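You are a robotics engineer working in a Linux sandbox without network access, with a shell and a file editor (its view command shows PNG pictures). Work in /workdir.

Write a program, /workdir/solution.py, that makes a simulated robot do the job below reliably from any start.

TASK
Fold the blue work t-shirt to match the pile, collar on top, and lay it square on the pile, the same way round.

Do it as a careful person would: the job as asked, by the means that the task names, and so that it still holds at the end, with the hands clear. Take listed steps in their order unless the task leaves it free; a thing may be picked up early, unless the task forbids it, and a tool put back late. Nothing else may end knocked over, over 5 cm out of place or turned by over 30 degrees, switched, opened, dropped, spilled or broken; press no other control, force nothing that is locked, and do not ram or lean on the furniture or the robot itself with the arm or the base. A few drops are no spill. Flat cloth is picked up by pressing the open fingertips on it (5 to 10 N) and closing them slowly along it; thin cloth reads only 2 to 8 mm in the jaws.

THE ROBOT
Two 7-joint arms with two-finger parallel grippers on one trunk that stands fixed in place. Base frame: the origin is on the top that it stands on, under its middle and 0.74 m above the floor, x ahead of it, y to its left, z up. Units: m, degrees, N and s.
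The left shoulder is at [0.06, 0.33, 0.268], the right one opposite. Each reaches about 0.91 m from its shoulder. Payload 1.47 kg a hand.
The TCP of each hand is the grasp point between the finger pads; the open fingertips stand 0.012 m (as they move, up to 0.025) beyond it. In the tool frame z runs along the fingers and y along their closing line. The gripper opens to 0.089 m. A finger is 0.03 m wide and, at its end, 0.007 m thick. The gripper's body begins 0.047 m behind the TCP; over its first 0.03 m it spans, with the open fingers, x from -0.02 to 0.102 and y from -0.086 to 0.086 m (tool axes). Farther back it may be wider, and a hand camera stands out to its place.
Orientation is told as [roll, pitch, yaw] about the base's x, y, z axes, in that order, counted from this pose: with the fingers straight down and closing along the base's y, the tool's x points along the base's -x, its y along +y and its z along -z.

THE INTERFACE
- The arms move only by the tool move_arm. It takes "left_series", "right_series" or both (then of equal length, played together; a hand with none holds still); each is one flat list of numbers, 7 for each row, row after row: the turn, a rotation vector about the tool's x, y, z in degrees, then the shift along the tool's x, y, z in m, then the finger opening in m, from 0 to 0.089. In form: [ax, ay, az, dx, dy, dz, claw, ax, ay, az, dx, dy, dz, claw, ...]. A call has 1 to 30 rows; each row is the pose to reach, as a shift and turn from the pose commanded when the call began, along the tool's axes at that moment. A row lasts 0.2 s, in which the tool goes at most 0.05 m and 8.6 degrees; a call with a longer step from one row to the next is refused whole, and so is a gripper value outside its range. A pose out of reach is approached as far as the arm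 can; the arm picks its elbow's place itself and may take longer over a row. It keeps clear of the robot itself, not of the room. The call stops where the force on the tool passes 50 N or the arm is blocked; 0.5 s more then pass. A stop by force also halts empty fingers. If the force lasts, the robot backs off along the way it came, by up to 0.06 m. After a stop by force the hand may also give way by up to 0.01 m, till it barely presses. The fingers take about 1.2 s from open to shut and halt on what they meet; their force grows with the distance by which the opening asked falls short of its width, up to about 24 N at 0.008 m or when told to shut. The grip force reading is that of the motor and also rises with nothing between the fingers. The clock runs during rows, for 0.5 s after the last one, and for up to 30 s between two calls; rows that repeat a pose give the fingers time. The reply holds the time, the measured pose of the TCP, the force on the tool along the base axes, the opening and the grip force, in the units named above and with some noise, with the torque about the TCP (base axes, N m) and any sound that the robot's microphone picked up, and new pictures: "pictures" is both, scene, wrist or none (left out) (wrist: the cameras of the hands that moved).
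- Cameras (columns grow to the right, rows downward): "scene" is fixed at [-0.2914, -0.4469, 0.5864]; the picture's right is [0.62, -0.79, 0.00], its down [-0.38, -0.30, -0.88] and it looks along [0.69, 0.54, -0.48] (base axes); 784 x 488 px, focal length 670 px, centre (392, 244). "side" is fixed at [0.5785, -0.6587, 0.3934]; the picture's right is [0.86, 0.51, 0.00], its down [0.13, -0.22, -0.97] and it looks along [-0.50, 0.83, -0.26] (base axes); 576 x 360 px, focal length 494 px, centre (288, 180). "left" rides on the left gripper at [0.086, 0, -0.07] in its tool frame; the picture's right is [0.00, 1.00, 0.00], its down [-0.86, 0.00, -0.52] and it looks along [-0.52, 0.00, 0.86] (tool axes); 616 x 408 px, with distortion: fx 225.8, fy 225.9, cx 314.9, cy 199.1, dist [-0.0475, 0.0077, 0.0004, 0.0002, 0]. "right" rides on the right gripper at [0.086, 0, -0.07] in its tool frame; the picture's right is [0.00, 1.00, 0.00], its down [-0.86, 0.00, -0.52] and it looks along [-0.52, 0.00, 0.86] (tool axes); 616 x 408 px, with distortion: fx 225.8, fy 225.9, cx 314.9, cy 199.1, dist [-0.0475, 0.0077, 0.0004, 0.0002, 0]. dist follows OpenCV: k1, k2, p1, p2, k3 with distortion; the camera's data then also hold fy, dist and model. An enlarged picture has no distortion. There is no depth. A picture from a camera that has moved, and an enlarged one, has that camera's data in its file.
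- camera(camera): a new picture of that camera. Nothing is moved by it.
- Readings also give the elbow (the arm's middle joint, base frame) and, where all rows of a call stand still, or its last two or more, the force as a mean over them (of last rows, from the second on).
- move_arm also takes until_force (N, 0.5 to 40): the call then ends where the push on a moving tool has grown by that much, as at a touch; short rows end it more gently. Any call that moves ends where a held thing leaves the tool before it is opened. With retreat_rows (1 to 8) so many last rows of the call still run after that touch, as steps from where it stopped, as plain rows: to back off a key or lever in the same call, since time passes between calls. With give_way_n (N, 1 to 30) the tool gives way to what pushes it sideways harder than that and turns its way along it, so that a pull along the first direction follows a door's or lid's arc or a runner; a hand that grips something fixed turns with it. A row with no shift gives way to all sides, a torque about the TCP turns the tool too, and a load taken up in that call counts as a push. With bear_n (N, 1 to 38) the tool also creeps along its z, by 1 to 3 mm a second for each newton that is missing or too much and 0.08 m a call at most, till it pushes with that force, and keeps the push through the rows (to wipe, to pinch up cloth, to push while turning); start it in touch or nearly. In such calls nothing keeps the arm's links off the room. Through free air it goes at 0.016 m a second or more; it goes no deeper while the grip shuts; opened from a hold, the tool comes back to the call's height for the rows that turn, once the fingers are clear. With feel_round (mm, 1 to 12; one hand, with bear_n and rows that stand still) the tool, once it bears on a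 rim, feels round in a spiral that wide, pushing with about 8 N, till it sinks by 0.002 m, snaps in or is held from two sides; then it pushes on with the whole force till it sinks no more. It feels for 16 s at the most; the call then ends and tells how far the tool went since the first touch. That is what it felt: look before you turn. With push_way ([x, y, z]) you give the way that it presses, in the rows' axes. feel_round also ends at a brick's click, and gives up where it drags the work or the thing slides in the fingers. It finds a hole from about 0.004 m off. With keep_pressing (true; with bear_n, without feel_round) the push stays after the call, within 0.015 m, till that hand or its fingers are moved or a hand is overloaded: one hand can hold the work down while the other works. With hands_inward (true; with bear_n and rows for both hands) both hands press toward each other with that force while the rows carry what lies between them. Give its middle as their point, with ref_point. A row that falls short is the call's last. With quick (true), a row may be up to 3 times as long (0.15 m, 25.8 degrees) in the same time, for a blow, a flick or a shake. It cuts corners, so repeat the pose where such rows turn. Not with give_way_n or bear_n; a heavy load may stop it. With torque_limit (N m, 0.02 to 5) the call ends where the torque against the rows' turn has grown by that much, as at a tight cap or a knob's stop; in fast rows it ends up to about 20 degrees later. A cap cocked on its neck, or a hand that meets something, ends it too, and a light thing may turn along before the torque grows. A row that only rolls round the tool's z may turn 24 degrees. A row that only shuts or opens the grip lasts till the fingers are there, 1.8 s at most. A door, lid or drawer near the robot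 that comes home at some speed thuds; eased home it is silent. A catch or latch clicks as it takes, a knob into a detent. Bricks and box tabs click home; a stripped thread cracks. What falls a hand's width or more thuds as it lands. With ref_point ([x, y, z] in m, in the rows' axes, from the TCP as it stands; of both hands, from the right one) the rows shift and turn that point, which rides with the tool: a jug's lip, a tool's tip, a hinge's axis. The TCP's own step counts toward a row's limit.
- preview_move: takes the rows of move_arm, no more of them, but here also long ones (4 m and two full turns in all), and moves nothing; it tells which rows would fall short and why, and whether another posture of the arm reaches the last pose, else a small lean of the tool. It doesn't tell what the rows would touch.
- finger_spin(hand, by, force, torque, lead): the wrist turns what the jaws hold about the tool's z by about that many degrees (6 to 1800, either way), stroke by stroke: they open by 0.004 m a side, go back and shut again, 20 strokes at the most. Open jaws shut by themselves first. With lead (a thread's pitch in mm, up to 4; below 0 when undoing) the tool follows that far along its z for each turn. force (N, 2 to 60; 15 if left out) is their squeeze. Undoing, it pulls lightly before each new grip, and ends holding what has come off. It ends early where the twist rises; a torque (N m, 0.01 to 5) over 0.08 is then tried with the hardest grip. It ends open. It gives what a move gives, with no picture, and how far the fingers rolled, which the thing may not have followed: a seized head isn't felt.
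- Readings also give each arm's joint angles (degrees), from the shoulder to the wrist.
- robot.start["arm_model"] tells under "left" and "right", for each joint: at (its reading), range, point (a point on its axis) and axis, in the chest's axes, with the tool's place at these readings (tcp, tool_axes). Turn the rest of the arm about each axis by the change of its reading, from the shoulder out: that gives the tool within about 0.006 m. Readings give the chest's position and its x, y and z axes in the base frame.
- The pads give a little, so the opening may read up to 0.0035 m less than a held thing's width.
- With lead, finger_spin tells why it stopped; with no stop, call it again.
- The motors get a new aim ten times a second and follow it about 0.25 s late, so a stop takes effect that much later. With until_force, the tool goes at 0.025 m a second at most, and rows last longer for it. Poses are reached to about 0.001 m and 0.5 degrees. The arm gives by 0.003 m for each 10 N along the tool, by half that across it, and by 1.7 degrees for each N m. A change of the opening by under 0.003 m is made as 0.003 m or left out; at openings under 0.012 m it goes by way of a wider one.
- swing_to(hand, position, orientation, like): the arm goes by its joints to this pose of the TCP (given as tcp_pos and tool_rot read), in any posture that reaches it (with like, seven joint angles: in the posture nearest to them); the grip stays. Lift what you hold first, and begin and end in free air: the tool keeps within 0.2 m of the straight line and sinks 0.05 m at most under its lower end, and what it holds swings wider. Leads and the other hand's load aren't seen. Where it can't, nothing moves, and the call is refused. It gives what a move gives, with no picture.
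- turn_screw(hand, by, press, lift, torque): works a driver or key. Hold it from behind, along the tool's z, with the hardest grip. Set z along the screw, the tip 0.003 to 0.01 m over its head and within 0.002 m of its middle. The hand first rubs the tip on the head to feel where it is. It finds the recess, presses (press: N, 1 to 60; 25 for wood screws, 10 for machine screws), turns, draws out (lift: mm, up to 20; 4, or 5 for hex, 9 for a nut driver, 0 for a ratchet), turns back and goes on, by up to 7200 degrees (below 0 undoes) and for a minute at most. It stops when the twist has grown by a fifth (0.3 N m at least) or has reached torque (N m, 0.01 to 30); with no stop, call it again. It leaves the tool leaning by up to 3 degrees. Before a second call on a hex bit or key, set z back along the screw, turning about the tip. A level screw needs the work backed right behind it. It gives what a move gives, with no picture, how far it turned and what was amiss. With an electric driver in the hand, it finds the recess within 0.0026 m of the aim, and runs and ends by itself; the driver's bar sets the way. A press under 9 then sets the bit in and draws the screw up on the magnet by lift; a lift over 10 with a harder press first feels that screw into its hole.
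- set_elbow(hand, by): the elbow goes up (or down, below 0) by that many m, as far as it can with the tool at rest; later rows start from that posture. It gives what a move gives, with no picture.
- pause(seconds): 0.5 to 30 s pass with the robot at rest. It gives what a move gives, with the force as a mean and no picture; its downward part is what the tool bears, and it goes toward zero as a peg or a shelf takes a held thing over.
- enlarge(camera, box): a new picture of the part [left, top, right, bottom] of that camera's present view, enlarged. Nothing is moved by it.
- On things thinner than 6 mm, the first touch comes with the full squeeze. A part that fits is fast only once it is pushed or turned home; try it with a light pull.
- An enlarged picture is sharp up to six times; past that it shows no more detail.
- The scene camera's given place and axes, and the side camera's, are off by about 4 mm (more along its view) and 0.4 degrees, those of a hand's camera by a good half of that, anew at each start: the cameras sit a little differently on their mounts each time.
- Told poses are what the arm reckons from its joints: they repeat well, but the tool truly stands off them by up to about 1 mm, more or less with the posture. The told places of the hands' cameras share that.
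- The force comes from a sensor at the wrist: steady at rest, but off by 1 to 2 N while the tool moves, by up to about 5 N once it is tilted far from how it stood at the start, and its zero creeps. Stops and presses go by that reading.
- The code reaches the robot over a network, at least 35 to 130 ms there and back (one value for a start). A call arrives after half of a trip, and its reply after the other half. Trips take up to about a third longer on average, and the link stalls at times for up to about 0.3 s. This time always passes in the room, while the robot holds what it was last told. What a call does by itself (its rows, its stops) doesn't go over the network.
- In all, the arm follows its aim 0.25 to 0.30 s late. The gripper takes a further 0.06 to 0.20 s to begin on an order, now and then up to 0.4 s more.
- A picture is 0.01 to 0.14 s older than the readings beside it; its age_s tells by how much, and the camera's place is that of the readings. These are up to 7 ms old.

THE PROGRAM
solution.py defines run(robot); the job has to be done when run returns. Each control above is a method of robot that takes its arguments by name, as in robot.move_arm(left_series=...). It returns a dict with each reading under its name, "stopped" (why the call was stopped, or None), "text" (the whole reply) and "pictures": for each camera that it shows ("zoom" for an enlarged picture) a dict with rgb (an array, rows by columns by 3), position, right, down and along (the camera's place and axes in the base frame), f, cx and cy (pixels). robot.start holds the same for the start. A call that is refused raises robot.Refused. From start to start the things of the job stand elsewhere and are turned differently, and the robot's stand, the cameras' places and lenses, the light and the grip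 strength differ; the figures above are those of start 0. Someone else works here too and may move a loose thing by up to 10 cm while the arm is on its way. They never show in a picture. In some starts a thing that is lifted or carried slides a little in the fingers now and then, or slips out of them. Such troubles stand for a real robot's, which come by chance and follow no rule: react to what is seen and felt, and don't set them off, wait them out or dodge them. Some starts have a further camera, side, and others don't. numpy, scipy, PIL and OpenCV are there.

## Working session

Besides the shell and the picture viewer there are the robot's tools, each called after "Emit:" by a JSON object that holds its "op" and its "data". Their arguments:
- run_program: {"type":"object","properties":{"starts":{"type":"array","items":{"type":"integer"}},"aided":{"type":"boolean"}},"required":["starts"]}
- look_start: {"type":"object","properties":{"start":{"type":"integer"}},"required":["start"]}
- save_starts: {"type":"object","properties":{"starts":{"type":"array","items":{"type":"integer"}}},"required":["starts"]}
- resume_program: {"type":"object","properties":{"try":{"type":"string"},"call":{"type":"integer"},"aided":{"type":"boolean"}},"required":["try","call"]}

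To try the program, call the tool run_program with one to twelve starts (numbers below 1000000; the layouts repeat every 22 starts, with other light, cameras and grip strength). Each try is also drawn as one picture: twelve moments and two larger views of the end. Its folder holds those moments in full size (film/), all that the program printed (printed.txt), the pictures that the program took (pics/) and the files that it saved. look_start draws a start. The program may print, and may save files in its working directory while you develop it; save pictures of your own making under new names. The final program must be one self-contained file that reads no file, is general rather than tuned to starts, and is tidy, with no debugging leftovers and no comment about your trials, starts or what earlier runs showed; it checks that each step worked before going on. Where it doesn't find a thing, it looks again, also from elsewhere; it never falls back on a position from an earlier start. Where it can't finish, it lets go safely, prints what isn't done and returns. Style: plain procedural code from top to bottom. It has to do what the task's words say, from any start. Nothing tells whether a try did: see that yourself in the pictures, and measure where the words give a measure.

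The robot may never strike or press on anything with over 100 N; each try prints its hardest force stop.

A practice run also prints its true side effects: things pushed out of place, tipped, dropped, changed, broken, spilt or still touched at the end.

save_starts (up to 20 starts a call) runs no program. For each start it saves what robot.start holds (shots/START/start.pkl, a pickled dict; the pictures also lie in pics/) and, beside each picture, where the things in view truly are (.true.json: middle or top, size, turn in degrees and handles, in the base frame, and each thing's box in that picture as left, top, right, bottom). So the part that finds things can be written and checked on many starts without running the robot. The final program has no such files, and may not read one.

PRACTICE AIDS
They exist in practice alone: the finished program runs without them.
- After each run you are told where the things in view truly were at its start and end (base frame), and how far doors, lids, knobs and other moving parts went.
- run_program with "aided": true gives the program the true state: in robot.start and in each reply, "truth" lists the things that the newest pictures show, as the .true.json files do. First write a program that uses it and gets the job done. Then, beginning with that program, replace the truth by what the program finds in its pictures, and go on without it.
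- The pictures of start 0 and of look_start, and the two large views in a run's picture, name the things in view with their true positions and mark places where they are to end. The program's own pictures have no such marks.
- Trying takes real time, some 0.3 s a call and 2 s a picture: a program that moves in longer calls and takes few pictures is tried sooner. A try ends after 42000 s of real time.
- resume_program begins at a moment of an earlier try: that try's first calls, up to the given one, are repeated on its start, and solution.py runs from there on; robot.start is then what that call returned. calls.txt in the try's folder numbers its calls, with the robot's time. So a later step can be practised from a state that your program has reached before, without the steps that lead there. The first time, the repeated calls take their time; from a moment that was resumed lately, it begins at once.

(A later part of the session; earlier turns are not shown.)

```bash
cd /workdir && wc -l src/*.py && cat src/a_head.py src/b_plan.py src/c_move.py
```

```text
   88 src/a_head.py
  206 src/b_plan.py
  138 src/c_move.py
  181 src/d_see.py
  227 src/e_route.py
  273 src/f_steps.py
 1113 total
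"""Fold the t-shirt like those on the pile and lay it on top of them.

The shirt is handled four times, each time with both hands:
1. It is hung from its sleeves and laid down so that the hem lies open.
2. It is hung from the hem and laid down front up, with the shoulders flat.
3. It is hung from one side fold and laid down over the other: a strip as wide as the pile.
4. The strip is hung from its middle, which halves it, and is laid on the pile, collar first.

Places are in the base frame, in m and degrees. Pairs are in the order left hand, right hand.
"""
import itertools
import re

import cv2
import numpy as np
from scipy import ndimage, sparse
from scipy.linalg import block_diag
from scipy.spatial.transform import Rotation, Slerp

HANDS = ("left", "right")
WIDE_OPEN = 0.089
FINGERTIP = 0.0246

SHIRT_LENGTH = 0.685
SHIRT_WIDTH = 0.48
FOLDED = np.array([0.35, 0.275])
LETTERING_BEHIND = 0.072
PILE_HEIGHT = 0.06
TABLE = np.array([1.2, 0.7])

# Maps of the workplace, as seen from above, have a value for each of these places.
CELL = 0.002
GRID = np.stack(np.meshgrid(np.arange(-0.5, 1.1, CELL), np.arange(-1.0, 1.0, CELL), indexing="ij"), -1)

# What the program knows: the robot, its last reply, its arms, the table and the pile.
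KNOWN = {}
RANDOM = np.random.default_rng(0)


class Setback(Exception):
    """A step did not work."""


# ---------------------------------------------------------------- plane geometry

def heading(angle):
    return np.stack([np.cos(np.radians(angle)), np.sin(np.radians(angle))], -1)


def bearing(vector):
    return np.degrees(np.arctan2(vector[..., 1], vector[..., 0]))


def wrapped(angle):
    return (angle + 180) % 360 - 180


def from_frame(frame, points):
    """Table places of points given as (ahead, leftward) in a frame (x, y, angle)."""
    frame, points = np.asarray(frame, float), np.asarray(points, float)
    return (frame[..., :2] + points[..., :1] * heading(frame[..., 2])
            + points[..., 1:2] * heading(frame[..., 2] + 90))


def to_frame(frame, points):
    return (np.asarray(points)[..., :2] - frame[:2]) @ heading(frame[2] + np.array([0, 90])).T


def moved(frame, point, turn=0.0):
    return np.array([*from_frame(frame, point), frame[2] + turn])


def mirrored(points):
    return np.array([(ahead, sign * aside) for ahead, aside in points for sign in (1, -1)])


def outside(frame, size, points):
    """How far points lie outside a rectangle about a frame; below zero inside it."""
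    over = np.abs(to_frame(frame, points)) - size / 2
    return np.linalg.norm(np.maximum(over, 0), axis=-1) + np.minimum(over.max(-1), 0)


def looked_up(values, points):
    """The values of a map at some points."""
    cells = (points[..., :2] - GRID[0, 0]) / CELL
    return ndimage.map_coordinates(values, np.moveaxis(cells, -1, 0), order=1, mode="nearest")


# ---------------------------------------------------------------- planning for the arms

# The robot as balls. Those of the left arm: the joint they ride on, their place from it
# with all joints at zero, and their radius. The right arm is its mirror image.
ARM_BALLS = np.array([
    [0, .005, .012, 0, .057], [1, 0, -.07, 0, .064], [1, .005, -.07, .1, .064], [1, 0, 0, .11, .053],
    [1, 0, 0, .19, .05], [2, .047, -.028, 0, .055], [3, 0, .072, -.005, .056], [3, -.071, .062, .076, .057],
    [3, -.08, 0, .08, .055], [3, -.075, 0, .15, .051], [4, 0, .01, -.13, .042], [4, 0, .053, -.07, .036],
    [4, 0, .048, 0, .047], [5, 0, -.013, 0, .047], [5, -.076, 0, -.005, .045], [5, -.076, 0, .06, .045],
    [6, 0, 0, .035, .05], [6, 0, .035, .087, .03], [6, 0, -.035, .087, .03], [6, -.05, 0, .03, .015],
    [6, -.088, 0, .075, .022], [6, .045, 0, .045, .027], [6, 0, 0, .14, .02]])
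RIDES_ON, RADII = ARM_BALLS[:, 0].astype(int), ARM_BALLS[:, 4]
STAND_BALLS = np.array([[.06, y, z, .062] for y in (.33, -.33) for z in (.03, .1, .17)]
                       + [[0, 0, .04, .055], [.05, 0, .1, .04], [-.05, 0, .1, .055]]
                       + [[.018 - .24 * z, 0, z, .027] for z in np.arange(.16, .85, .05)]
                       + [[-.18, y, .85, .05] for y in (.045, -.045)])
MARGIN = 0.018

# How firmly an aim holds a hand to its place, to level fingertips, to its twist, to its lean
# and to its distance from the other hand.
EXACT = (300, 60, 60, 60, 0)
PASSING = (300, 0, 0, 30, 0)
PINCHING = (500, 60, 30, 4, 0)
PLUCKING = (300, 60, 1.5, 3, 0)
LAYING = (200, 3, 6, 1, 500)
CARRYING = (50, 1, 3.5, 0.7, 500)
LEAVING = (30, 1, 2, 0.7, 0)


def aim(tip, facing, firmness, lean=0.0):
    """A hand's aim: its fingertips' place, the bearing of its camera side and its lean that way."""
    return np.array([*tip, facing, lean, *firmness], float)


def aimed_axes(aims):
    turns = np.stack([aims[..., 3], -aims[..., 4]], -1).reshape(-1, 2)
    axes = Rotation.from_euler("ZY", turns, degrees=True).as_matrix() * [1, -1, -1]
    return axes.reshape(aims.shape[:-1] + (3, 3))


def arm_chain(side, angles):
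    """Joint places, the links' turns, fingertip and tool axes of one arm for rows of joint angles."""
    model = KNOWN["arms"][side]
    turn, shift = np.tile(np.eye(3), (len(angles), 1, 1)), KNOWN["chest"]
    places, turns = [], []
    for axis, point, change in zip(model["axis"], model["point"], (angles - model["at"]).T):
        places.append(turn @ point + shift)
        turn = turn @ Rotation.from_rotvec(np.outer(change, axis), degrees=True).as_matrix()
        turns.append(turn)
        shift = places[-1] - turn @ point
    tool = turn @ model["tool_axes"].T
    return np.stack(places, 1), np.stack(turns, 1), turn @ model["tcp"] + shift + FINGERTIP * tool[:, :, 2], tool


def held_point(tip, tool):
    """Held cloth hangs from a place a little behind the tips of leaning fingers, toward their upper edge."""
    return tip + np.concatenate([-0.014 * tool[..., :2, 2], 0.005 * tool[..., 2:, 0] ** 2], -1)


def overlap(balls, radii, others, other_radii):
    """How deep each ball lies in the others."""
    squares = ((balls ** 2).sum(-1)[..., None] + (others ** 2).sum(-1)[..., None, :]
               - 2 * balls @ np.swapaxes(others, -1, -2))
    depths = np.maximum(radii[:, None] + other_radii - np.sqrt(np.abs(squares)), 0)
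    return np.sqrt(np.einsum("...i,...i", depths, depths))


def faults(postures, aims, caution):
    """All that is amiss with each posture of both arms: missed aims, joint limits and lack of room.

    The caution tells how many times the usual margin is kept.
    """
    wanted, margin = aimed_axes(aims), caution * MARGIN
    terms, both, tips = [], [], []
    for side in (0, 1):
        angles, firmness = postures[:, side], aims[:, side, 5:]
        places, turns, tip, tool = arm_chain(side, angles)
        tip, askew = held_point(tip, tool), tool - wanted[:, side]
        terms += [firmness[:, :1] * (tip - aims[:, side, :3]), firmness[:, 1:2] * askew[:, 2:, 1],
                  firmness[:, 2:3] * askew[:, :2, 1], firmness[:, 3:4] * askew[:, :, 2]]
        low, high = KNOWN["arms"][side]["range"].T + min(caution, 1) * np.array([[8, 8, 8, 38, 8, 8, 8], [-8] * 7])
        terms += [0.5 * (angles - np.clip(angles, low, high)), 0.004 * min(caution, 1) * angles[:, [2, 4]]]
        balls = places[:, RIDES_ON] + np.einsum("nbij,bj->nbi", turns[:, RIDES_ON], KNOWN["arms"][side]["balls"])
        off_pile = np.hypot(np.maximum(outside(KNOWN["pile"], FOLDED + 0.03, balls), 0),
                            np.maximum(balls[..., 2] - PILE_HEIGHT, 0))
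        terms += [100 * np.maximum(RADII + 0.8 * margin - np.minimum(balls[..., 2], off_pile), 0),
                  170 * np.maximum(RADII[4:] + margin - looked_up(KNOWN["space"], balls[:, 4:]), 0),
                  130 * overlap(balls[:, 4:], RADII[4:] + 1.4 * margin, STAND_BALLS[:, :3], STAND_BALLS[:, 3]),
                  150 * overlap(balls[:, 11:], RADII[11:] + min(margin, MARGIN), balls[:, :5], RADII[:5])]
        both.append(balls)
        tips.append(tip)
    stretch = np.linalg.norm(tips[0] - tips[1], axis=1) - np.linalg.norm(aims[:, 0, :3] - aims[:, 1, :3], axis=1)
    padded = RADII + margin * np.where(RIDES_ON < 6, 0.8, 0.5)
    return np.concatenate(terms + [(aims[:, :, 9].min(1) * stretch)[:, None], 130 * overlap(both[0], padded, both[1], padded)], 1)


def effects(side, angles):
    """How each joint of an arm shifts the fingertip and turns the tool, for rows of joint angles."""
    places, turns, tip, _ = arm_chain(side, angles)
    axes = np.einsum("nkij,kj->nki", turns, KNOWN["arms"][side]["axis"])
    return np.concatenate([np.cross(axes, tip[:, None] - places), axes], 2)


def step_weights(postures, stiffness):
    """The cost of the steps between postures, as a quadratic form.

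    Rows move an arm by the least change of its joints, so a step that swings the elbow about a
    resting tool cannot be had and weighs heavily.
    """
    count = len(postures) - 1
    blocks = np.zeros((count, 2, 7, count, 2, 7))
    for side in (0, 1):
        for step, idle in enumerate(np.linalg.svd(effects(side, halved(postures)[1::2, side]))[0][:, :, 6]):
            blocks[step, side, :, step, side] = stiffness[0] * np.eye(7) + stiffness[1] * np.outer(idle, idle)
    steps = np.kron(np.diff(np.eye(count + 1), axis=0), np.eye(14))
    return steps.T @ blocks.reshape(14 * count, -1) @ steps


def halved(run):
    """A run of aims or postures with a further one in the middle of each step."""
    return np.insert(run, range(1, len(run)), (run[1:] + run[:-1]) / 2, 0)


def solve(aims, postures, rounds=25, movable=True, stiffness=(4e-4, 0.06), caution=1):
    """Improve a run of postures toward a run of aims by damped least squares; gives cost and postures.

    Halfway between two postures only the room counts.
    """
    def cost_of(run):
        return (faults(halved(run), aims, caution) ** 2).sum() + run.ravel() @ weights @ run.ravel()

    count, damping = len(aims), 0.03
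    aims = np.insert(aims, range(1, count), 0, 0)
    halving = sparse.kron(halved(np.eye(count)), sparse.eye(14), "csr")
    free = np.repeat(np.broadcast_to(movable, (count, 2)), 7)
    nudges = 0.01 * np.eye(15)[:, 1:].reshape(15, 2, 7)
    for _ in range(rounds):
        weights = step_weights(postures, stiffness)
        nudged = (halved(postures)[:, None] + nudges).reshape(-1, 2, 7)
        terms = faults(nudged, np.repeat(aims, 15, 0), caution).reshape(len(aims), 15, -1)
        slopes = (terms[:, 1:] - terms[:, :1]) / 0.01
        gradient = halving.T @ (slopes @ terms[:, 0, :, None]).ravel() + weights @ postures.ravel()
        curvature = halving.T @ block_diag(*(slopes @ slopes.transpose(0, 2, 1))) @ halving + weights
        curvature = curvature[np.ix_(free, free)]
        cost = cost_of(postures)
        while damping < 1e3:
            better = postures.copy()
            better.ravel()[free] -= np.linalg.solve(curvature + damping * np.eye(free.sum()), gradient[free])
            if cost_of(better) < cost:
                postures, damping = better, damping / 3
                break
            damping *= 5
        else:
            break
    return cost_of(postures), postures


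def first_guess(aims):
    """Postures near the aims, with each elbow straight above its arm."""
    bends = np.array(list(itertools.product(range(-100, 100, 8), range(36, 174, 8), range(-10, 170, 8))))
    samples = np.zeros((len(bends), 7))
    samples[:, [1, 3, 5]] = bends
    postures = np.zeros((len(aims), 2, 7))
    for side in (0, 1):
        places, _, tip, tool = arm_chain(side, samples)
        way = aims[:, side, :2] - places[0, 0, :2]
        misses = np.hypot(tip[:, 0] - places[0, 0, 0] - np.linalg.norm(way, axis=1)[:, None], tip[:, 2] - aims[:, side, 2:3])
        misses += np.maximum(0.15 - np.hypot(places[:, 4, 0] - places[0, 0, 0], np.maximum(places[:, 4, 2] - 0.3, 0)), 0)
        postures[:, side] = samples[np.argmin(12 * misses + np.abs(tool[:, 0, 2] - 0.15) + tool[:, 2, 2], 1)]
        sense = KNOWN["arms"][side]["axis"][0, 2]
        postures[:, side, 0] = sense * bearing(way)
        postures[:, side, 6] = np.clip(sense * np.unwrap(wrapped(bearing(way) - aims[:, side, 3]), period=360), -165, 165)
    return postures


def tracked(aims, posture):
    """Postures for a run of aims, each found from the one before, and the first from a posture near it."""
    run = [solve(aims[[0, 0]], np.array([posture] * 2), 6)[1][0]]
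    for step in zip(aims, aims[1:]):
        run.append(solve(np.array(step), np.array([run[-1]] * 2), 4, [[False], [True]])[1][1])
    return np.array(run)


def as_followed(run):
    """The postures, four to a step, that the arms take when rows lead the hands through the poses of a run."""
    marks = np.arange(len(run))
    rows = halved(halved(marks * 1.0))
    taken = np.repeat(run[:1], len(rows), 0)
    for side in (0, 1):
        _, _, tips, tools = arm_chain(side, run[:, side])
        tips, tools = halved(halved(tips)), Slerp(marks, Rotation.from_matrix(tools))(rows).as_matrix()
        angles = run[:1, side]
        for row in range(1, len(rows)):
            _, _, tip, tool = arm_chain(side, angles)
            step = np.r_[tips[row] - tip[0], Rotation.from_matrix(tools[row] @ tool[0].T).as_rotvec()]
            effect = effects(side, angles)[0]
            angles = angles + np.degrees(effect @ np.linalg.solve(effect.T @ effect + 1e-4 * np.eye(6), step))
            taken[row, side] = angles
    return taken


def crowding(postures, caution):
    """The worst lack of room in any of some postures."""
    return (faults(postures, np.zeros((len(postures), 2, 10)), caution) ** 2).sum(1).max()


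# ---------------------------------------------------------------- moving

def call(control, **arguments):
    """Use a control of the robot and keep its readings."""
    reply = getattr(KNOWN["robot"], control)(**arguments)
    if "left_tcp_pos" in reply:
        KNOWN["reply"] = reply
    return reply


def readings(name):
    return np.array([KNOWN["reply"][f"{hand}_{name}"] for hand in HANDS], float)


def pose_now(side):
    """The TCP and the tool's axes as last read."""
    return (readings("tcp_pos")[side],
            Rotation.from_euler("xyz", readings("tool_rot")[side], degrees=True).as_matrix() * [-1, 1, -1])


def tips_now():
    return np.array([place + FINGERTIP * axes[:, 2] for place, axes in map(pose_now, (0, 1))])


def tips_of(postures):
    return np.stack([arm_chain(side, postures[:, side])[2] for side in (0, 1)], 1)


def rows_through(postures, pace, turn):
    """The series that lead the hands through the poses of a run of postures, in rows of that size at most."""
    shifts, turns = [], []
    for side in (0, 1):
        place, axes = pose_now(side)
        _, _, tips, tools = arm_chain(side, postures[:, side])
        shifts.append(np.r_[[np.zeros(3)], (tips - FINGERTIP * tools[:, :, 2] - place) @ axes])
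        turns.append(Rotation.from_matrix(np.r_[[np.eye(3)], axes.T @ tools]))
    sizes = [np.linalg.norm(np.diff(shift, axis=0), axis=1) / pace for shift in shifts]
    sizes += [np.degrees((each[:-1].inv() * each[1:]).magnitude()) / turn for each in turns]
    marks = np.r_[0, np.cumsum(np.max(sizes, 0) // 1 + 1)]
    rows = np.arange(1, marks[-1] + 1)
    return {f"{hand}_series": np.column_stack(
        [Slerp(marks, each)(rows).as_rotvec(degrees=True), *[np.interp(rows, marks, axis) for axis in shift.T],
         np.full(len(rows), KNOWN["jaws"])]).ravel().tolist() for hand, shift, each in zip(HANDS, shifts, turns)}


def follow(postures, pace=0.04):
    """Move the hands through a run of postures, in as few calls as will do."""
    while len(postures):
        for count in range(len(postures), 0, -1):
            series = rows_through(postures[:count], pace, 8.2)
            if all(len(rows) <= 30 * 7 for rows in series.values()):
                break
        stopped = call("move_arm", **series)["stopped"]
        if stopped and "held thing" in stopped and KNOWN["plan"] is None:
            continue
        if stopped:
            raise Setback(f"a move was stopped: {stopped}")
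        if np.linalg.norm(tips_of(postures)[count - 1] - tips_now(), axis=1).max() > 0.025:
            raise Setback("a move fell short")
        postures = postures[count:]


def shortfall(postures):
    """By how much the robot says it would miss the poses of a run of postures."""
    text = call("preview_move", **rows_through(postures, np.inf, np.inf))["text"]
    return max(map(float, re.findall(r"short by (\d+\.?\d*) m", text)), default=0.0)


def set_jaws(openings, **options):
    """Run the jaws through some openings while the hands stand still."""
    rows = [number for opening in openings for number in (0, 0, 0, 0, 0, 0, float(opening))]
    KNOWN["jaws"] = float(openings[-1])
    call("move_arm", left_series=rows, right_series=rows, **options)


def swing(posture):
    """Swing the arms, one after the other, to a posture in free air."""
    for side in (1, 0):
        if np.abs(readings("joint angles") - posture)[side].max() < 4:
            continue
        _, _, tip, tool = arm_chain(side, posture[None, side])
        turn = Rotation.from_matrix(tool[0] * [-1, 1, -1]).as_euler("xyz", degrees=True)
        stopped = call("swing_to", hand=HANDS[side], position=(tip[0] - FINGERTIP * tool[0, :, 2]).tolist(),
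                       orientation=turn.tolist(), like=posture[side].tolist())["stopped"]
        if stopped:
            raise Setback(f"a swing was stopped: {stopped}")


def rest_aims(lean=5.0, outward=0.0):
    """Aims high over the table, from where the hands' cameras overlook it."""
    return np.array([aim((0.365 + 0.003 * lean, 0.24 * sign, 0.525), outward * sign, EXACT, lean) for sign in (1, -1)])


def posture_for(aims):
    aims = np.array([aims, aims])
    return solve(aims, first_guess(aims))[1][0]


def way_up(posture, steps=8):
    """A run of postures by which rows lead from a posture to the resting places, however the hands face there."""
    aims = np.zeros((steps + 1, 2, 10))
    aims[-1] = [aim(each[:3], 0, PASSING) for each in rest_aims()]
    straight = np.linspace(posture, posture_for(rest_aims()), steps + 1)
    straight[..., 6] = posture[:, 6]
    return solve(aims, straight, 30, np.arange(steps + 1)[:, None] > 0, (2e-3, 1.0), 2)[1]


def withdraw():
    """Take both hands, open, to their resting places, unless they are there."""
    KNOWN["jaws"] = WIDE_OPEN
    if np.linalg.norm(readings("tcp_pos") - rest_aims()[:, :3], axis=1).max() > 0.1:
        follow(way_up(readings("joint angles"))[1:])


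def set_out(posture):
    """Go to a posture by way of the resting places, where elbows and wrists are swung to suit it."""
    withdraw()
    run = way_up(posture)[::-1]
    swing(run[0])
    follow(run[1:])


def hand_pictures(sides=(0, 1)):
    return [call("camera", camera=HANDS[side])["pictures"][HANDS[side]] for side in sides]


def pinch(opening):
    """Press the open fingertips on the cloth and shut them slowly along it."""
    closing = np.linspace(opening, 0, int(opening / 0.014) + 2)
    set_jaws([opening, opening, *closing], bear_n=8.0)


def check_grip(least):
    for hand, width in zip(HANDS, readings("gripper_width")):
        if width < least:
            raise Setback(f"the {hand} hand does not hold the cloth")
```

```bash
cd /workdir && cat src/d_see.py src/e_route.py
```

```text
# ---------------------------------------------------------------- seeing

# The shirts are bluer than the first of these tints, the table is less blue than the second.
BLUE, WOOD = 0.15, -0.07


def seen_at(picture, values, places, height):
    """Values over a hand's picture, read at places of that height; NaN out of view and behind the open jaws."""
    rays = np.concatenate([places, np.full(places.shape[:-1] + (1,), height)], -1) - picture["position"]
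    depth = np.maximum(rays @ picture["along"], 1e-3)
    x, y = np.clip(rays @ picture["right"] / depth, -2.5, 2.5), np.clip(rays @ picture["down"] / depth, -1.5, 1.5)
    hidden = (y > 0.74) | ((y > 0.16) & (np.abs(x) > 0.3) & (np.abs(x) < 0.55 + 1.4 * y))
    k1, k2, p1, p2, k3 = picture.get("dist", [0] * 5)
    square = x * x + y * y
    scale = 1 + square * (k1 + square * (k2 + square * k3))
    column = picture["cx"] + picture["f"] * (x * scale + 2 * p1 * x * y + p2 * (square + 2 * x * x))
    row = picture["cy"] + picture.get("fy", picture["f"]) * (y * scale + p1 * (square + 2 * y * y) + 2 * p2 * x * y)
    read = ndimage.map_coordinates(values, [row - 0.5, column - 0.5], order=1, cval=np.nan)
    return np.where(hidden, np.nan, read)


def blueness(picture, places, height):
    red, _, blue = np.moveaxis(picture["rgb"].astype(float), 2, 0)
    return seen_at(picture, (blue - red) / (blue + red + 20), places, height)


def blend(pictures, layers, places):
    """One map from a map per picture, each counting most straight under its camera; zero where none sees."""
    weights = np.array([np.isfinite(layer) / (0.05 + ((places - picture["position"][:2]) ** 2).sum(-1)) ** 3
                        for picture, layer in zip(pictures, layers)])
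    return (weights * np.nan_to_num(layers)).sum(0) / np.maximum(weights.sum(0), 1e-9)


def blue_map(pictures, places, height):
    return blend(pictures, [blueness(picture, places, height) for picture in pictures], places)


def depth_in(area):
    """How far each cell lies inside an area; below zero outside it."""
    return (ndimage.distance_transform_edt(area) - ndimage.distance_transform_edt(~area)) * CELL


def best_rectangle(scores, size):
    """The frame of the rectangle of that size that gathers the most of a map over the grid, and its mean."""
    def best_at(angle):
        frame = np.array([0.3, 0.0, angle])
        cells = np.float32((from_frame(frame, patch) - GRID[0, 0]) / CELL)
        means = cv2.blur(cv2.remap(smooth, cells[..., 1], cells[..., 0], cv2.INTER_LINEAR), window,
                         borderType=cv2.BORDER_CONSTANT)
        return means.max(), *from_frame(frame, patch[means >= means.max() - 1e-4].mean(0)), angle

    step = 0.005
    smooth = cv2.GaussianBlur(np.float32(scores), (0, 0), 1.5)
    patch = np.stack(np.meshgrid(*[np.arange(-1.1, 1.1, step)] * 2, indexing="ij"), -1)
    window = tuple(int(side / step) // 2 * 2 + 1 for side in size[::-1])
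    rough = max(best_at(angle) for angle in range(0, 180, 2))[3]
    mean, *frame = max(best_at(angle) for angle in rough + np.arange(-2, 2.1, 0.5))
    return np.array(frame), mean


def find_table(pictures):
    """The table is the rectangle across whose edges the warm colour of the wood falls off most."""
    slopes = []
    for picture in pictures:
        tint = blueness(picture, GRID, 0.0)
        slope = np.gradient(ndimage.gaussian_filter(np.where(tint > BLUE, np.nan, tint), 2), CELL)
        slopes.append(slope / np.hypot(np.hypot(*slope), 3.0))
    outflow = sum(np.gradient(blend(pictures, [slope[axis] for slope in slopes], GRID), CELL, axis=axis)
                  for axis in (0, 1))
    frame, mean = best_rectangle(outflow, TABLE)
    return frame, mean * TABLE.prod() / (2 * TABLE.sum())


def find_space(pictures):
    """How far each cell lies inside the space for the arms: the table, the robot's place and where grainy floor shows."""
    table = outside(KNOWN["table"], TABLE, GRID)
    clear = table < 0.02
    for picture in pictures:
        light = np.log(picture["rgb"].sum(-1) + 30.0)
        grain = ndimage.median_filter(np.abs(ndimage.gaussian_laplace(light, 1.2))[::2, ::2], 7)
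        grain = seen_at(picture, cv2.resize(grain, light.shape[::-1]), GRID, 0.0)
        clear |= grain > 1.25 * np.nanmedian(grain[table < 0])
    clear = ndimage.gaussian_filter(clear * 1.0, 0.015 / CELL) > 0.5
    own = np.all(np.abs(GRID) < (0.22, 0.48), -1)
    free = (table < 0) | own | (depth_in(clear) > 0.075)
    return ndimage.gaussian_filter(depth_in(free), 3)


def find_pile(pictures):
    """The pile is the blue rectangle; its frame points to the collar, away from the lettering."""
    tint = blue_map(pictures, GRID, PILE_HEIGHT - 0.01)
    frame, filled = best_rectangle(ndimage.binary_fill_holes(tint > BLUE), FOLDED)
    inner = outside(frame, FOLDED, GRID) < -0.045
    printed = inner & (tint < 0.7 * np.median(tint[inner]))
    if printed.sum() < 50:
        return frame, 0.0
    if to_frame(frame, GRID[printed])[:, 0].mean() > 0:
        frame[2] = wrapped(frame[2] + 180)
    return frame, filled


def find_shirt(pictures, height):
    """The cells that the shirt covers: the largest blue patch on the table beside the pile, if there is one."""
    tint = blue_map(pictures, GRID, height)
    tint[(outside(KNOWN["table"], TABLE, GRID) > 0.04) | (outside(KNOWN["pile"], FOLDED, GRID) < 0.025)] = 0
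    patches, count = ndimage.label(ndimage.binary_opening(tint > BLUE, iterations=2))
    areas = np.bincount(patches.ravel())[1:] * CELL ** 2
    if not count or areas.max() < 0.02:
        return None
    return ndimage.binary_fill_holes(patches == 1 + areas.argmax())


def farthest(cloth, angle):
    """The point of the shirt that lies farthest toward a bearing."""
    points = GRID[cloth]
    reach = points @ heading(angle)
    return points[reach > reach.max() - CELL].mean(0)


def just_inside(cloth, ends):
    """Places a finger's width inside some ends of the shirt."""
    points = GRID[cloth]
    return np.array([points[np.linalg.norm(points - end, axis=1) < 0.048].mean(0) for end in ends])


def far_ends(cloth):
    """The two ends of the shirt, the way it is longest."""
    points = GRID[cloth]
    angle = max(range(0, 180, 3), key=lambda angle: np.ptp(points @ heading(angle)))
    return np.array([farthest(cloth, angle), farthest(cloth, angle + 180)])


def corners_toward(cloth, angle):
    """The shirt's corners toward a bearing: the one to the left of that way, then the other."""
    return np.array([farthest(cloth, angle + 32), farthest(cloth, angle - 32)])


def find_shoulder(cloth, angle, sign):
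    """The frame between the tips of a collar that lies toward a bearing, as told by the left (1) or the right (-1)
    shoulder, and how far the outline of that shoulder is off its shape."""
    shape = np.array([(-0.017, 0.02), (-0.01, 0.05), (-0.001, 0.072), (-0.009, 0.085), (-0.015, 0.1), (-0.022, 0.12),
                      (-0.032, 0.145), (-0.043, 0.17)]) * [1, sign]
    middle = GRID[cloth].mean(0)
    tries = np.mgrid[-0.05:0.02:0.001, -0.07:0.07:0.002, -20:21:2].reshape(3, -1).T
    tries[:, 0] += (farthest(cloth, angle) - middle) @ heading(angle)
    frames = np.c_[from_frame((*middle, angle), tries), angle + tries[:, 2]]
    misfits = np.sqrt((looked_up(depth_in(cloth), from_frame(frames[:, None], shape)) ** 2).mean(1))
    return frames[misfits.argmin()], misfits.min()


def creases(pictures, cloth, place):
    """How sharply light and shade change on the cloth about a place."""
    lights = [seen_at(picture, np.log(picture["rgb"].sum(-1) + 30.0), GRID, 0.008) for picture in pictures]
    sharpness = blend(pictures, [np.abs(ndimage.gaussian_laplace(light, 2.5)) for light in lights], GRID)
    return np.percentile(sharpness[(depth_in(cloth) > 0.016) & (np.linalg.norm(GRID - place, axis=-1) < 0.045)], 95)


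def edge_along(cloth, start, angle):
    """Where the shirt ends, going from a place on it toward a bearing."""
    ray = start + np.arange(0, 0.5, 0.001)[:, None] * heading(angle)
    return ray[np.argmax(looked_up(cloth * 1.0, ray) < 0.5)]


def find_print(pictures, area, height):
    """The frame of the chest print within an area: the middle of its lettering, pointing to the yellow emblem."""
    tint = blue_map(pictures, GRID[area], height)
    places, pale = GRID[area][tint < 0.72 * np.median(tint)], tint[tint < 0.72 * np.median(tint)]
    if len(places) < 200 or pale.min() > -0.05:
        return None
    emblem = np.median(places[pale < pale.min() / 2], 0)
    letters = places[np.linalg.norm(places - emblem, axis=1) > 0.045]
    counts = [(np.sum(np.abs((letters - emblem) @ heading(angle) + 0.058) < 0.014), angle) for angle in range(360)]
    letters = letters[np.abs((letters - emblem) @ heading(max(counts)[1]) + 0.058) < 0.02]
    if len(letters) < 100:
        return None
    across = np.linalg.svd(letters - letters.mean(0), full_matrices=False)[2][1]
    frame = np.array([*letters.mean(0), bearing(across * np.sign(across @ (emblem - letters.mean(0))))])
    frame[:2] = from_frame(frame, (0, np.percentile(to_frame(frame, letters)[:, 1], [2, 98]).mean()))
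    return frame


# ---------------------------------------------------------------- routes for two hands with the shirt

HOVER = 0.13

# The side folds run this far from the shirt's middle. The strip is narrower than the pile, as it spreads on the way there.
FOLD_ASIDE = 0.128
# A side fold is held this far from the shoulder's edge and from the hem, with about this span between the hands.
SHOULDER_INSET, HEM_INSET, SPAN = 0.024, 0.055, 0.57
# The strip is held this far from its middle. Held wider, its sides swing out; held closer, its collar buckles.
CREASE_ASIDE = 0.06


def free_room(places, overhang):
    """How far places lie from the pile, the robot's feet and a line that far beyond the table's edges."""
    room = np.minimum(overhang - outside(KNOWN["table"], TABLE, places), outside(KNOWN["pile"], FOLDED - 0.03, places) - 0.01)
    for x, y, _, radius in STAND_BALLS[STAND_BALLS[:, 2] < 0.15]:
        room = np.minimum(room, np.linalg.norm(places - (x, y), axis=-1) - radius + 0.01)
    return room


def places_for(outline, stations, ahead, count, overhang=0.0):
    """Good frames, pointing roughly to the bearing ahead, for laying cloth down; each with a cost.

    The outline of the cloth is given for the frame's left half, the stations of the hands as pairs.
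    """
    spots, step, half = GRID[::3, ::3], 3 * CELL, 80
    room = np.float32(free_room(spots, overhang))
    inside = room > 0
    found = []
    for off in range(-60, 61, 5):
        corners = np.int32(np.round(from_frame((0, 0, ahead + off), mirrored(outline)) / step + half))
        shape = cv2.fillConvexPoly(np.zeros((2 * half + 1,) * 2, np.uint8), cv2.convexHull(corners), 1).T
        gaps = cv2.erode(room, shape)[inside]
        frames = np.c_[spots[inside], np.full(len(gaps), ahead + off)]
        hands = left_first(from_frame(frames[:, None, None], np.reshape(stations, (-1, 2, 2))))
        reach, to_other = (np.linalg.norm(hands - KNOWN["shoulders"][::order], axis=-1) for order in (1, -1))
        strain = ((0.21 / np.minimum(reach, to_other)) ** 4 + (reach / 0.62) ** 8
                  + (np.maximum(0.05 - outside(KNOWN["pile"], FOLDED, hands), 0) / 0.02) ** 2
                  + (np.maximum(0.09 - looked_up(KNOWN["space"], hands), 0) / 0.03) ** 2)
        costs = (np.maximum(0.04 - gaps, 0) / 0.017) ** 3 + strain.sum((1, 2)) + (off / 35) ** 2
        found.append((costs.min(), off, frames[costs.argmin()]))
    chosen = []
    for cost, _, frame in sorted(found):
        if all(abs(frame[2] - other[2]) >= 20 and cost < least + 8 for least, other in chosen):
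            chosen.append((cost, frame))
    return chosen[:count]


def hands_at(frame, ahead, spread):
    """Places for the two hands, side by side across a frame."""
    return left_first(from_frame(frame, mirrored([(ahead, spread / 2)])))


def left_first(points):
    return np.take_along_axis(points, np.argsort(-points[..., 1:], -2), -2)


def stop(points, height, grips, firmness):
    """Aims for both hands. A grip is a facing, counted from the line from the right hand to the left, and a lean."""
    line = bearing(points[0] - points[1])
    return np.array([aim((*point, height + 0.017 * np.sin(np.radians(abs(lean)))), line + turn, firmness, lean)
                     for point, (turn, lean) in zip(points, grips)])


def upright_grips(*facings):
    return itertools.product([(facing, 0) for facing in facings], repeat=2)


def part_way(first, last, share):
    """Two hands' places on the way between two pairs of places; they turn so that the arms don't cross."""
    lines = np.array([first[0] - first[1], last[0] - last[1]])
    shares = np.array([1 - share, share])
    line = heading(90 + shares @ wrapped(bearing(lines) - 90)) * (shares @ np.linalg.norm(lines, axis=1))
    return shares @ [first.mean(0), last.mean(0)] + np.outer([0.5, -0.5], line)


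def route(price, points, grips, pinching, lift, frame, slack, lay, hem, berths=(0.22, 0.22)):
    """The aims for the legs of one handling: down to two points, up through (share of the way, height)
    to a slack spread, apart, along a frame through (ahead, height, widest spread), and away.

    The hem then lies toward the given bearing. On the way up each shoulder is given a berth by its
    own hand and by the other.
    """
    laid = [(hands_at(frame, ahead, spread), height) for ahead, height, spread in [(*lay[0][:2], slack), *lay]]
    lifted = [(part_way(points, laid[0][0], share), height) for share, height in lift]
    for (pair, height), side in itertools.product(lifted, (0, 1)):
        ways = np.linspace(pair[side], pair[1 - side], 9) - KNOWN["shoulders"][side]
        lacks = np.linspace(*berths, 9) / np.linalg.norm(ways, axis=1) - 1
        pair += ways[lacks.argmax()] * max(lacks.max(), 0) * min(height / 0.3, 1)
    legs = {"hover": [stop(points, HOVER, grips, LEAVING)],
            "down": [stop(points, height, grips, pinching) for height in (0.06, 0.008)],
            "lift": [stop(*each, grips, CARRYING) for each in lifted] + [stop(*laid[0], grips, LAYING)],
            "apart": [stop(*laid[1], grips, LAYING)],
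            "lay": [stop(*each, grips, LAYING) for each in laid[2:]],
            "away": [stop(laid[-1][0], laid[-1][1] + 0.1, grips, LEAVING)]}
    return {"price": price, "hem": wrapped(hem), "aims": legs}


def solved(route, guess, rounds):
    """A route made into a plan, with a cost and with postures for each leg, improved from a guess at them."""
    cost, run = solve(np.concatenate(list(route["aims"].values())), guess, rounds)
    legs = np.split(run, np.cumsum([len(aims) for aims in route["aims"].values()]))
    taken = as_followed(run)
    clash, drift = crowding(taken, 0), np.abs(taken[::4] - run).max()
    cost += route["price"] + crowding(taken, 1) / 3 + 5 * clash + max(drift - 5, 0) / 2
    return dict(route, **dict(zip(route["aims"], legs)), run=run, cost=cost, clash=clash)


def ranked(routes, tries, keep=4):
    """The best plans for some routes, each of which has a price; the best first.

    Each further try takes the best plan for one of the better routes and begins it with one arm held differently.
    While the best plan is poor, up to four times as many tries are made.
    """
    def distinct(plans):
        kept = []
        for plan in sorted(plans, key=lambda plan: plan["cost"]):
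            if all(np.abs(plan["run"] - other["run"]).max() > 30 for other in kept):
                kept.append(plan)
        return kept

    plans = distinct(solved(each, first_guess(np.concatenate(list(each["aims"].values()))), 8) for each in routes)
    for number in range(1, 4 * tries + 1):
        leaders = [plan for rank, plan in enumerate(plans) if all(plan["aims"] is not other["aims"] for other in plans[:rank])]
        plan = leaders[(RANDOM.geometric(0.3) - 1) % len(leaders)]
        aims, side = np.concatenate(list(plan["aims"].values())), RANDOM.integers(2)
        posture = plan["run"][0].copy()
        posture[side] = first_guess(aims[:1])[0, side] + RANDOM.normal(0, [25, 10, 40, 5, 30, 15, 30])
        plans = distinct(plans + [solved(plan, tracked(aims, posture), 8)])
        if number % tries == 0:
            plans = distinct(plans + [solved(plan, plan["run"], 40) for plan in plans[:keep]])
            if plans[0]["cost"] < plans[0]["price"] + 50:
                break
    return plans[:keep]


def sleeve_routes(ends, ahead, height, spread):
    """Routes for laying the hem open, with the collar roughly toward the bearing ahead.

    The shirt hangs free at that height, and is taut within that spread.
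    """
    lift = [(0.12, 0.13), (0.35, 0.27), (0.6, 0.4), (0.85, height - 0.06)]
    lay = [(-0.035, height, spread), (0.085, height - 0.13, spread - 0.02), (0.185, height - 0.24, spread - 0.04),
           (0.21, 0.21, min(spread, 0.56)), (0.175, 0.08, min(spread, 0.5))]
    outline = [(-0.075, 0.24), (0.14, 0.29), (0.2, 0.26), (0.305, 0.1)]
    stations = mirrored([(-0.04, 0.3), (0, 0.215), (0.17, 0.3), (0.21, 0.25)])
    slack = min(np.linalg.norm(ends[0] - ends[1]), spread - 0.1)
    return [route(price, left_first(ends), grips, PLUCKING, lift, frame, slack, lay, frame[2] + 180)
            for price, frame in places_for(outline, stations, ahead, 2)
            for grips in upright_grips(0, -90, 180)]


def hem_routes(corners, ahead):
    """Routes for laying the shirt flat, with a pleat to shorten it and the hem roughly toward the bearing ahead."""
    lift = [(0.05, 0.14), (0.2, 0.30), (0.45, 0.46), (0.72, 0.61)]
    lay = [(-0.01, 0.695, 0.44)] + [(ahead, height, 0.423) for ahead, height in [
        (0.1, 0.555), (0.195, 0.44), (0.24, 0.39), (0.088, 0.235), (0.215, 0.13), (0.298, 0.048), (0.321, 0.014)]]
    outline = [(-0.01, 0.07), (0.075, 0.2), (0.14, 0.28), (0.23, 0.3), (0.375, 0.24)]
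    stations = mirrored([(0.02, 0.215), (0.1, 0.215), (0.32, 0.215)])
    slack = min(np.linalg.norm(corners[0] - corners[1]), 0.39)
    return [route(price, left_first(corners), grips, PLUCKING, lift, frame, slack, lay, frame[2])
            for price, frame in places_for(outline, stations, ahead, 3, 0.01)
            for grips in upright_grips(ahead + 135, ahead + 45)]


def strip_routes(fold_lines, doubts):
    """Routes for the side folds from the ends (shoulder, hem) of the left and the right fold line.

    Each line comes with a doubt whether its shoulder lies flat.
    """
    lift = [(0.05, 0.13), (0.25, 0.27), (0.5, 0.38), (0.75, 0.46)]
    lay = [(ahead, height, SPAN + 0.02) for ahead, height in [(0.092, 0.506), (-0.031, 0.37), (-0.117, 0.31), (-0.138, 0.251),
                                                              (-0.012, 0.14), (0.047, 0.076), (0.105, 0.018)]]
    outline = [(-SPAN / 2 - 0.035, 0.13), (SPAN / 2 + 0.015, 0.13), (SPAN / 2 + 0.045, 0.07)]
    stations = [((SPAN / 2, aside), (-SPAN / 2, aside)) for aside in (-FOLD_ASIDE, 0, FOLD_ASIDE)] + [mirrored([(-0.03, 0.13)])]
    strips = sorted((price + onward_cost(moved(strip, (-0.04, 0))), tuple(strip))
                    for collar in (90, -90) for price, strip in places_for(outline, stations, collar, 3, 0.03))
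    return [dict(route(price + 60 * doubt ** 3, line if strip[2] > 0 else line[::-1], grips, PINCHING, lift,
                       moved(strip, (0, 0), turn), SPAN - 0.04, lay, strip[2] + 180), doubt=doubt)
            for price, strip in strips[:3] for turn, line, doubt in zip((90, -90), fold_lines, doubts)
            for grips in upright_grips(0, 180)]


def pile_routes(crease):
    """Routes onto the pile from the frame in the middle of the strip's crease.

    The hand that comes from afar pinches with the lean that it needs over the pile, so that it
    does not twist the cloth. Where it needs none, both hands may lean a little to make room for each other.
    Where its reach is short, it holds the strip nearer to the edge, and lower, which swings the collar away from it.
    """
    pile, far = KNOWN["pile"], 1 - pile_side()
    shoulder = to_frame(pile, KNOWN["shoulders"][far])
    beyond = abs(shoulder[1]) - np.sqrt(max(0.89 ** 2 - (abs(shoulder[0]) + 0.16) ** 2, 0))
    aside, short = np.clip(beyond, CREASE_ASIDE, 0.085), np.clip(beyond - 0.085, 0, 0.02) * (shoulder[0] < 0)
    asides = np.sign(shoulder[1]) * np.where(np.arange(2) == far, aside, -CREASE_ASIDE)
    frame, spread = moved(pile, (0, asides.mean()), 180), np.ptp(asides)
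    touch = -np.clip(shoulder[0] + np.sqrt(max(0.9 ** 2 - (abs(shoulder[1]) - aside - short) ** 2, 0)), 0.15, 0.178)
    lift = [(0, 0.2), (0.08, 0.37), (0.28, 0.425), (0.48, 0.425), (0.67, 0.425), (0.84, 0.425)]
    lay = [(ahead, PILE_HEIGHT + height, spread + 0.01) for ahead, height in
           [(touch + 0.006, 0.355), (touch, 0.33), (touch + 0.058, 0.27), (-0.03, 0.21), (0.04, 0.15),
            (0.08, 0.1), (0.11, 0.06), (0.133, 0.04), (0.152, 0.025)]]
    lean = np.interp(beyond, (-0.1, 0.03), (25, 45))
    choices = list(itertools.product(*[[(180 * (1 - far), lean)] if side == far else [(0, 0), (180, 0)] for side in (0, 1)]))
    if beyond < -0.1:
        choices.append([(0, -13), (180, -13)])
    points = from_frame(crease, np.c_[[0, 0], asides])
    routes = [route(0, points, grips, PINCHING, lift, frame, spread - 0.01, lay, pile[2] + 180, (0.26, 0.16))
              for grips in choices]
    dip = (short + 0.35 * (aside - CREASE_ASIDE)) / 4
    easing = [(*short * heading(pile[2] + 90 * np.sign(shoulder[1])), -dip if side == far else dip) for side in (0, 1)]
    for each in routes:
        for aims in each["aims"]["lift"][-1:] + each["aims"]["apart"] + each["aims"]["lay"]:
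            aims[:, :3] += np.multiply(easing, np.interp(aims[:, 2].min() - PILE_HEIGHT, (0.15, 0.33), (0, 1)))
    return routes


def pile_side():
    """The arm that stands nearer to the pile."""
    return np.linalg.norm(KNOWN["shoulders"] - KNOWN["pile"][:2], axis=1).argmin()


def onward_cost(crease):
    """How hard it would be to bring a strip with that crease over the pile."""
    routes = [dict(each, aims={leg: each["aims"][leg] for leg in ("hover", "down", "lift")}) for each in pile_routes(crease)]
    return ranked(routes, 8, 2)[0]["cost"]
```

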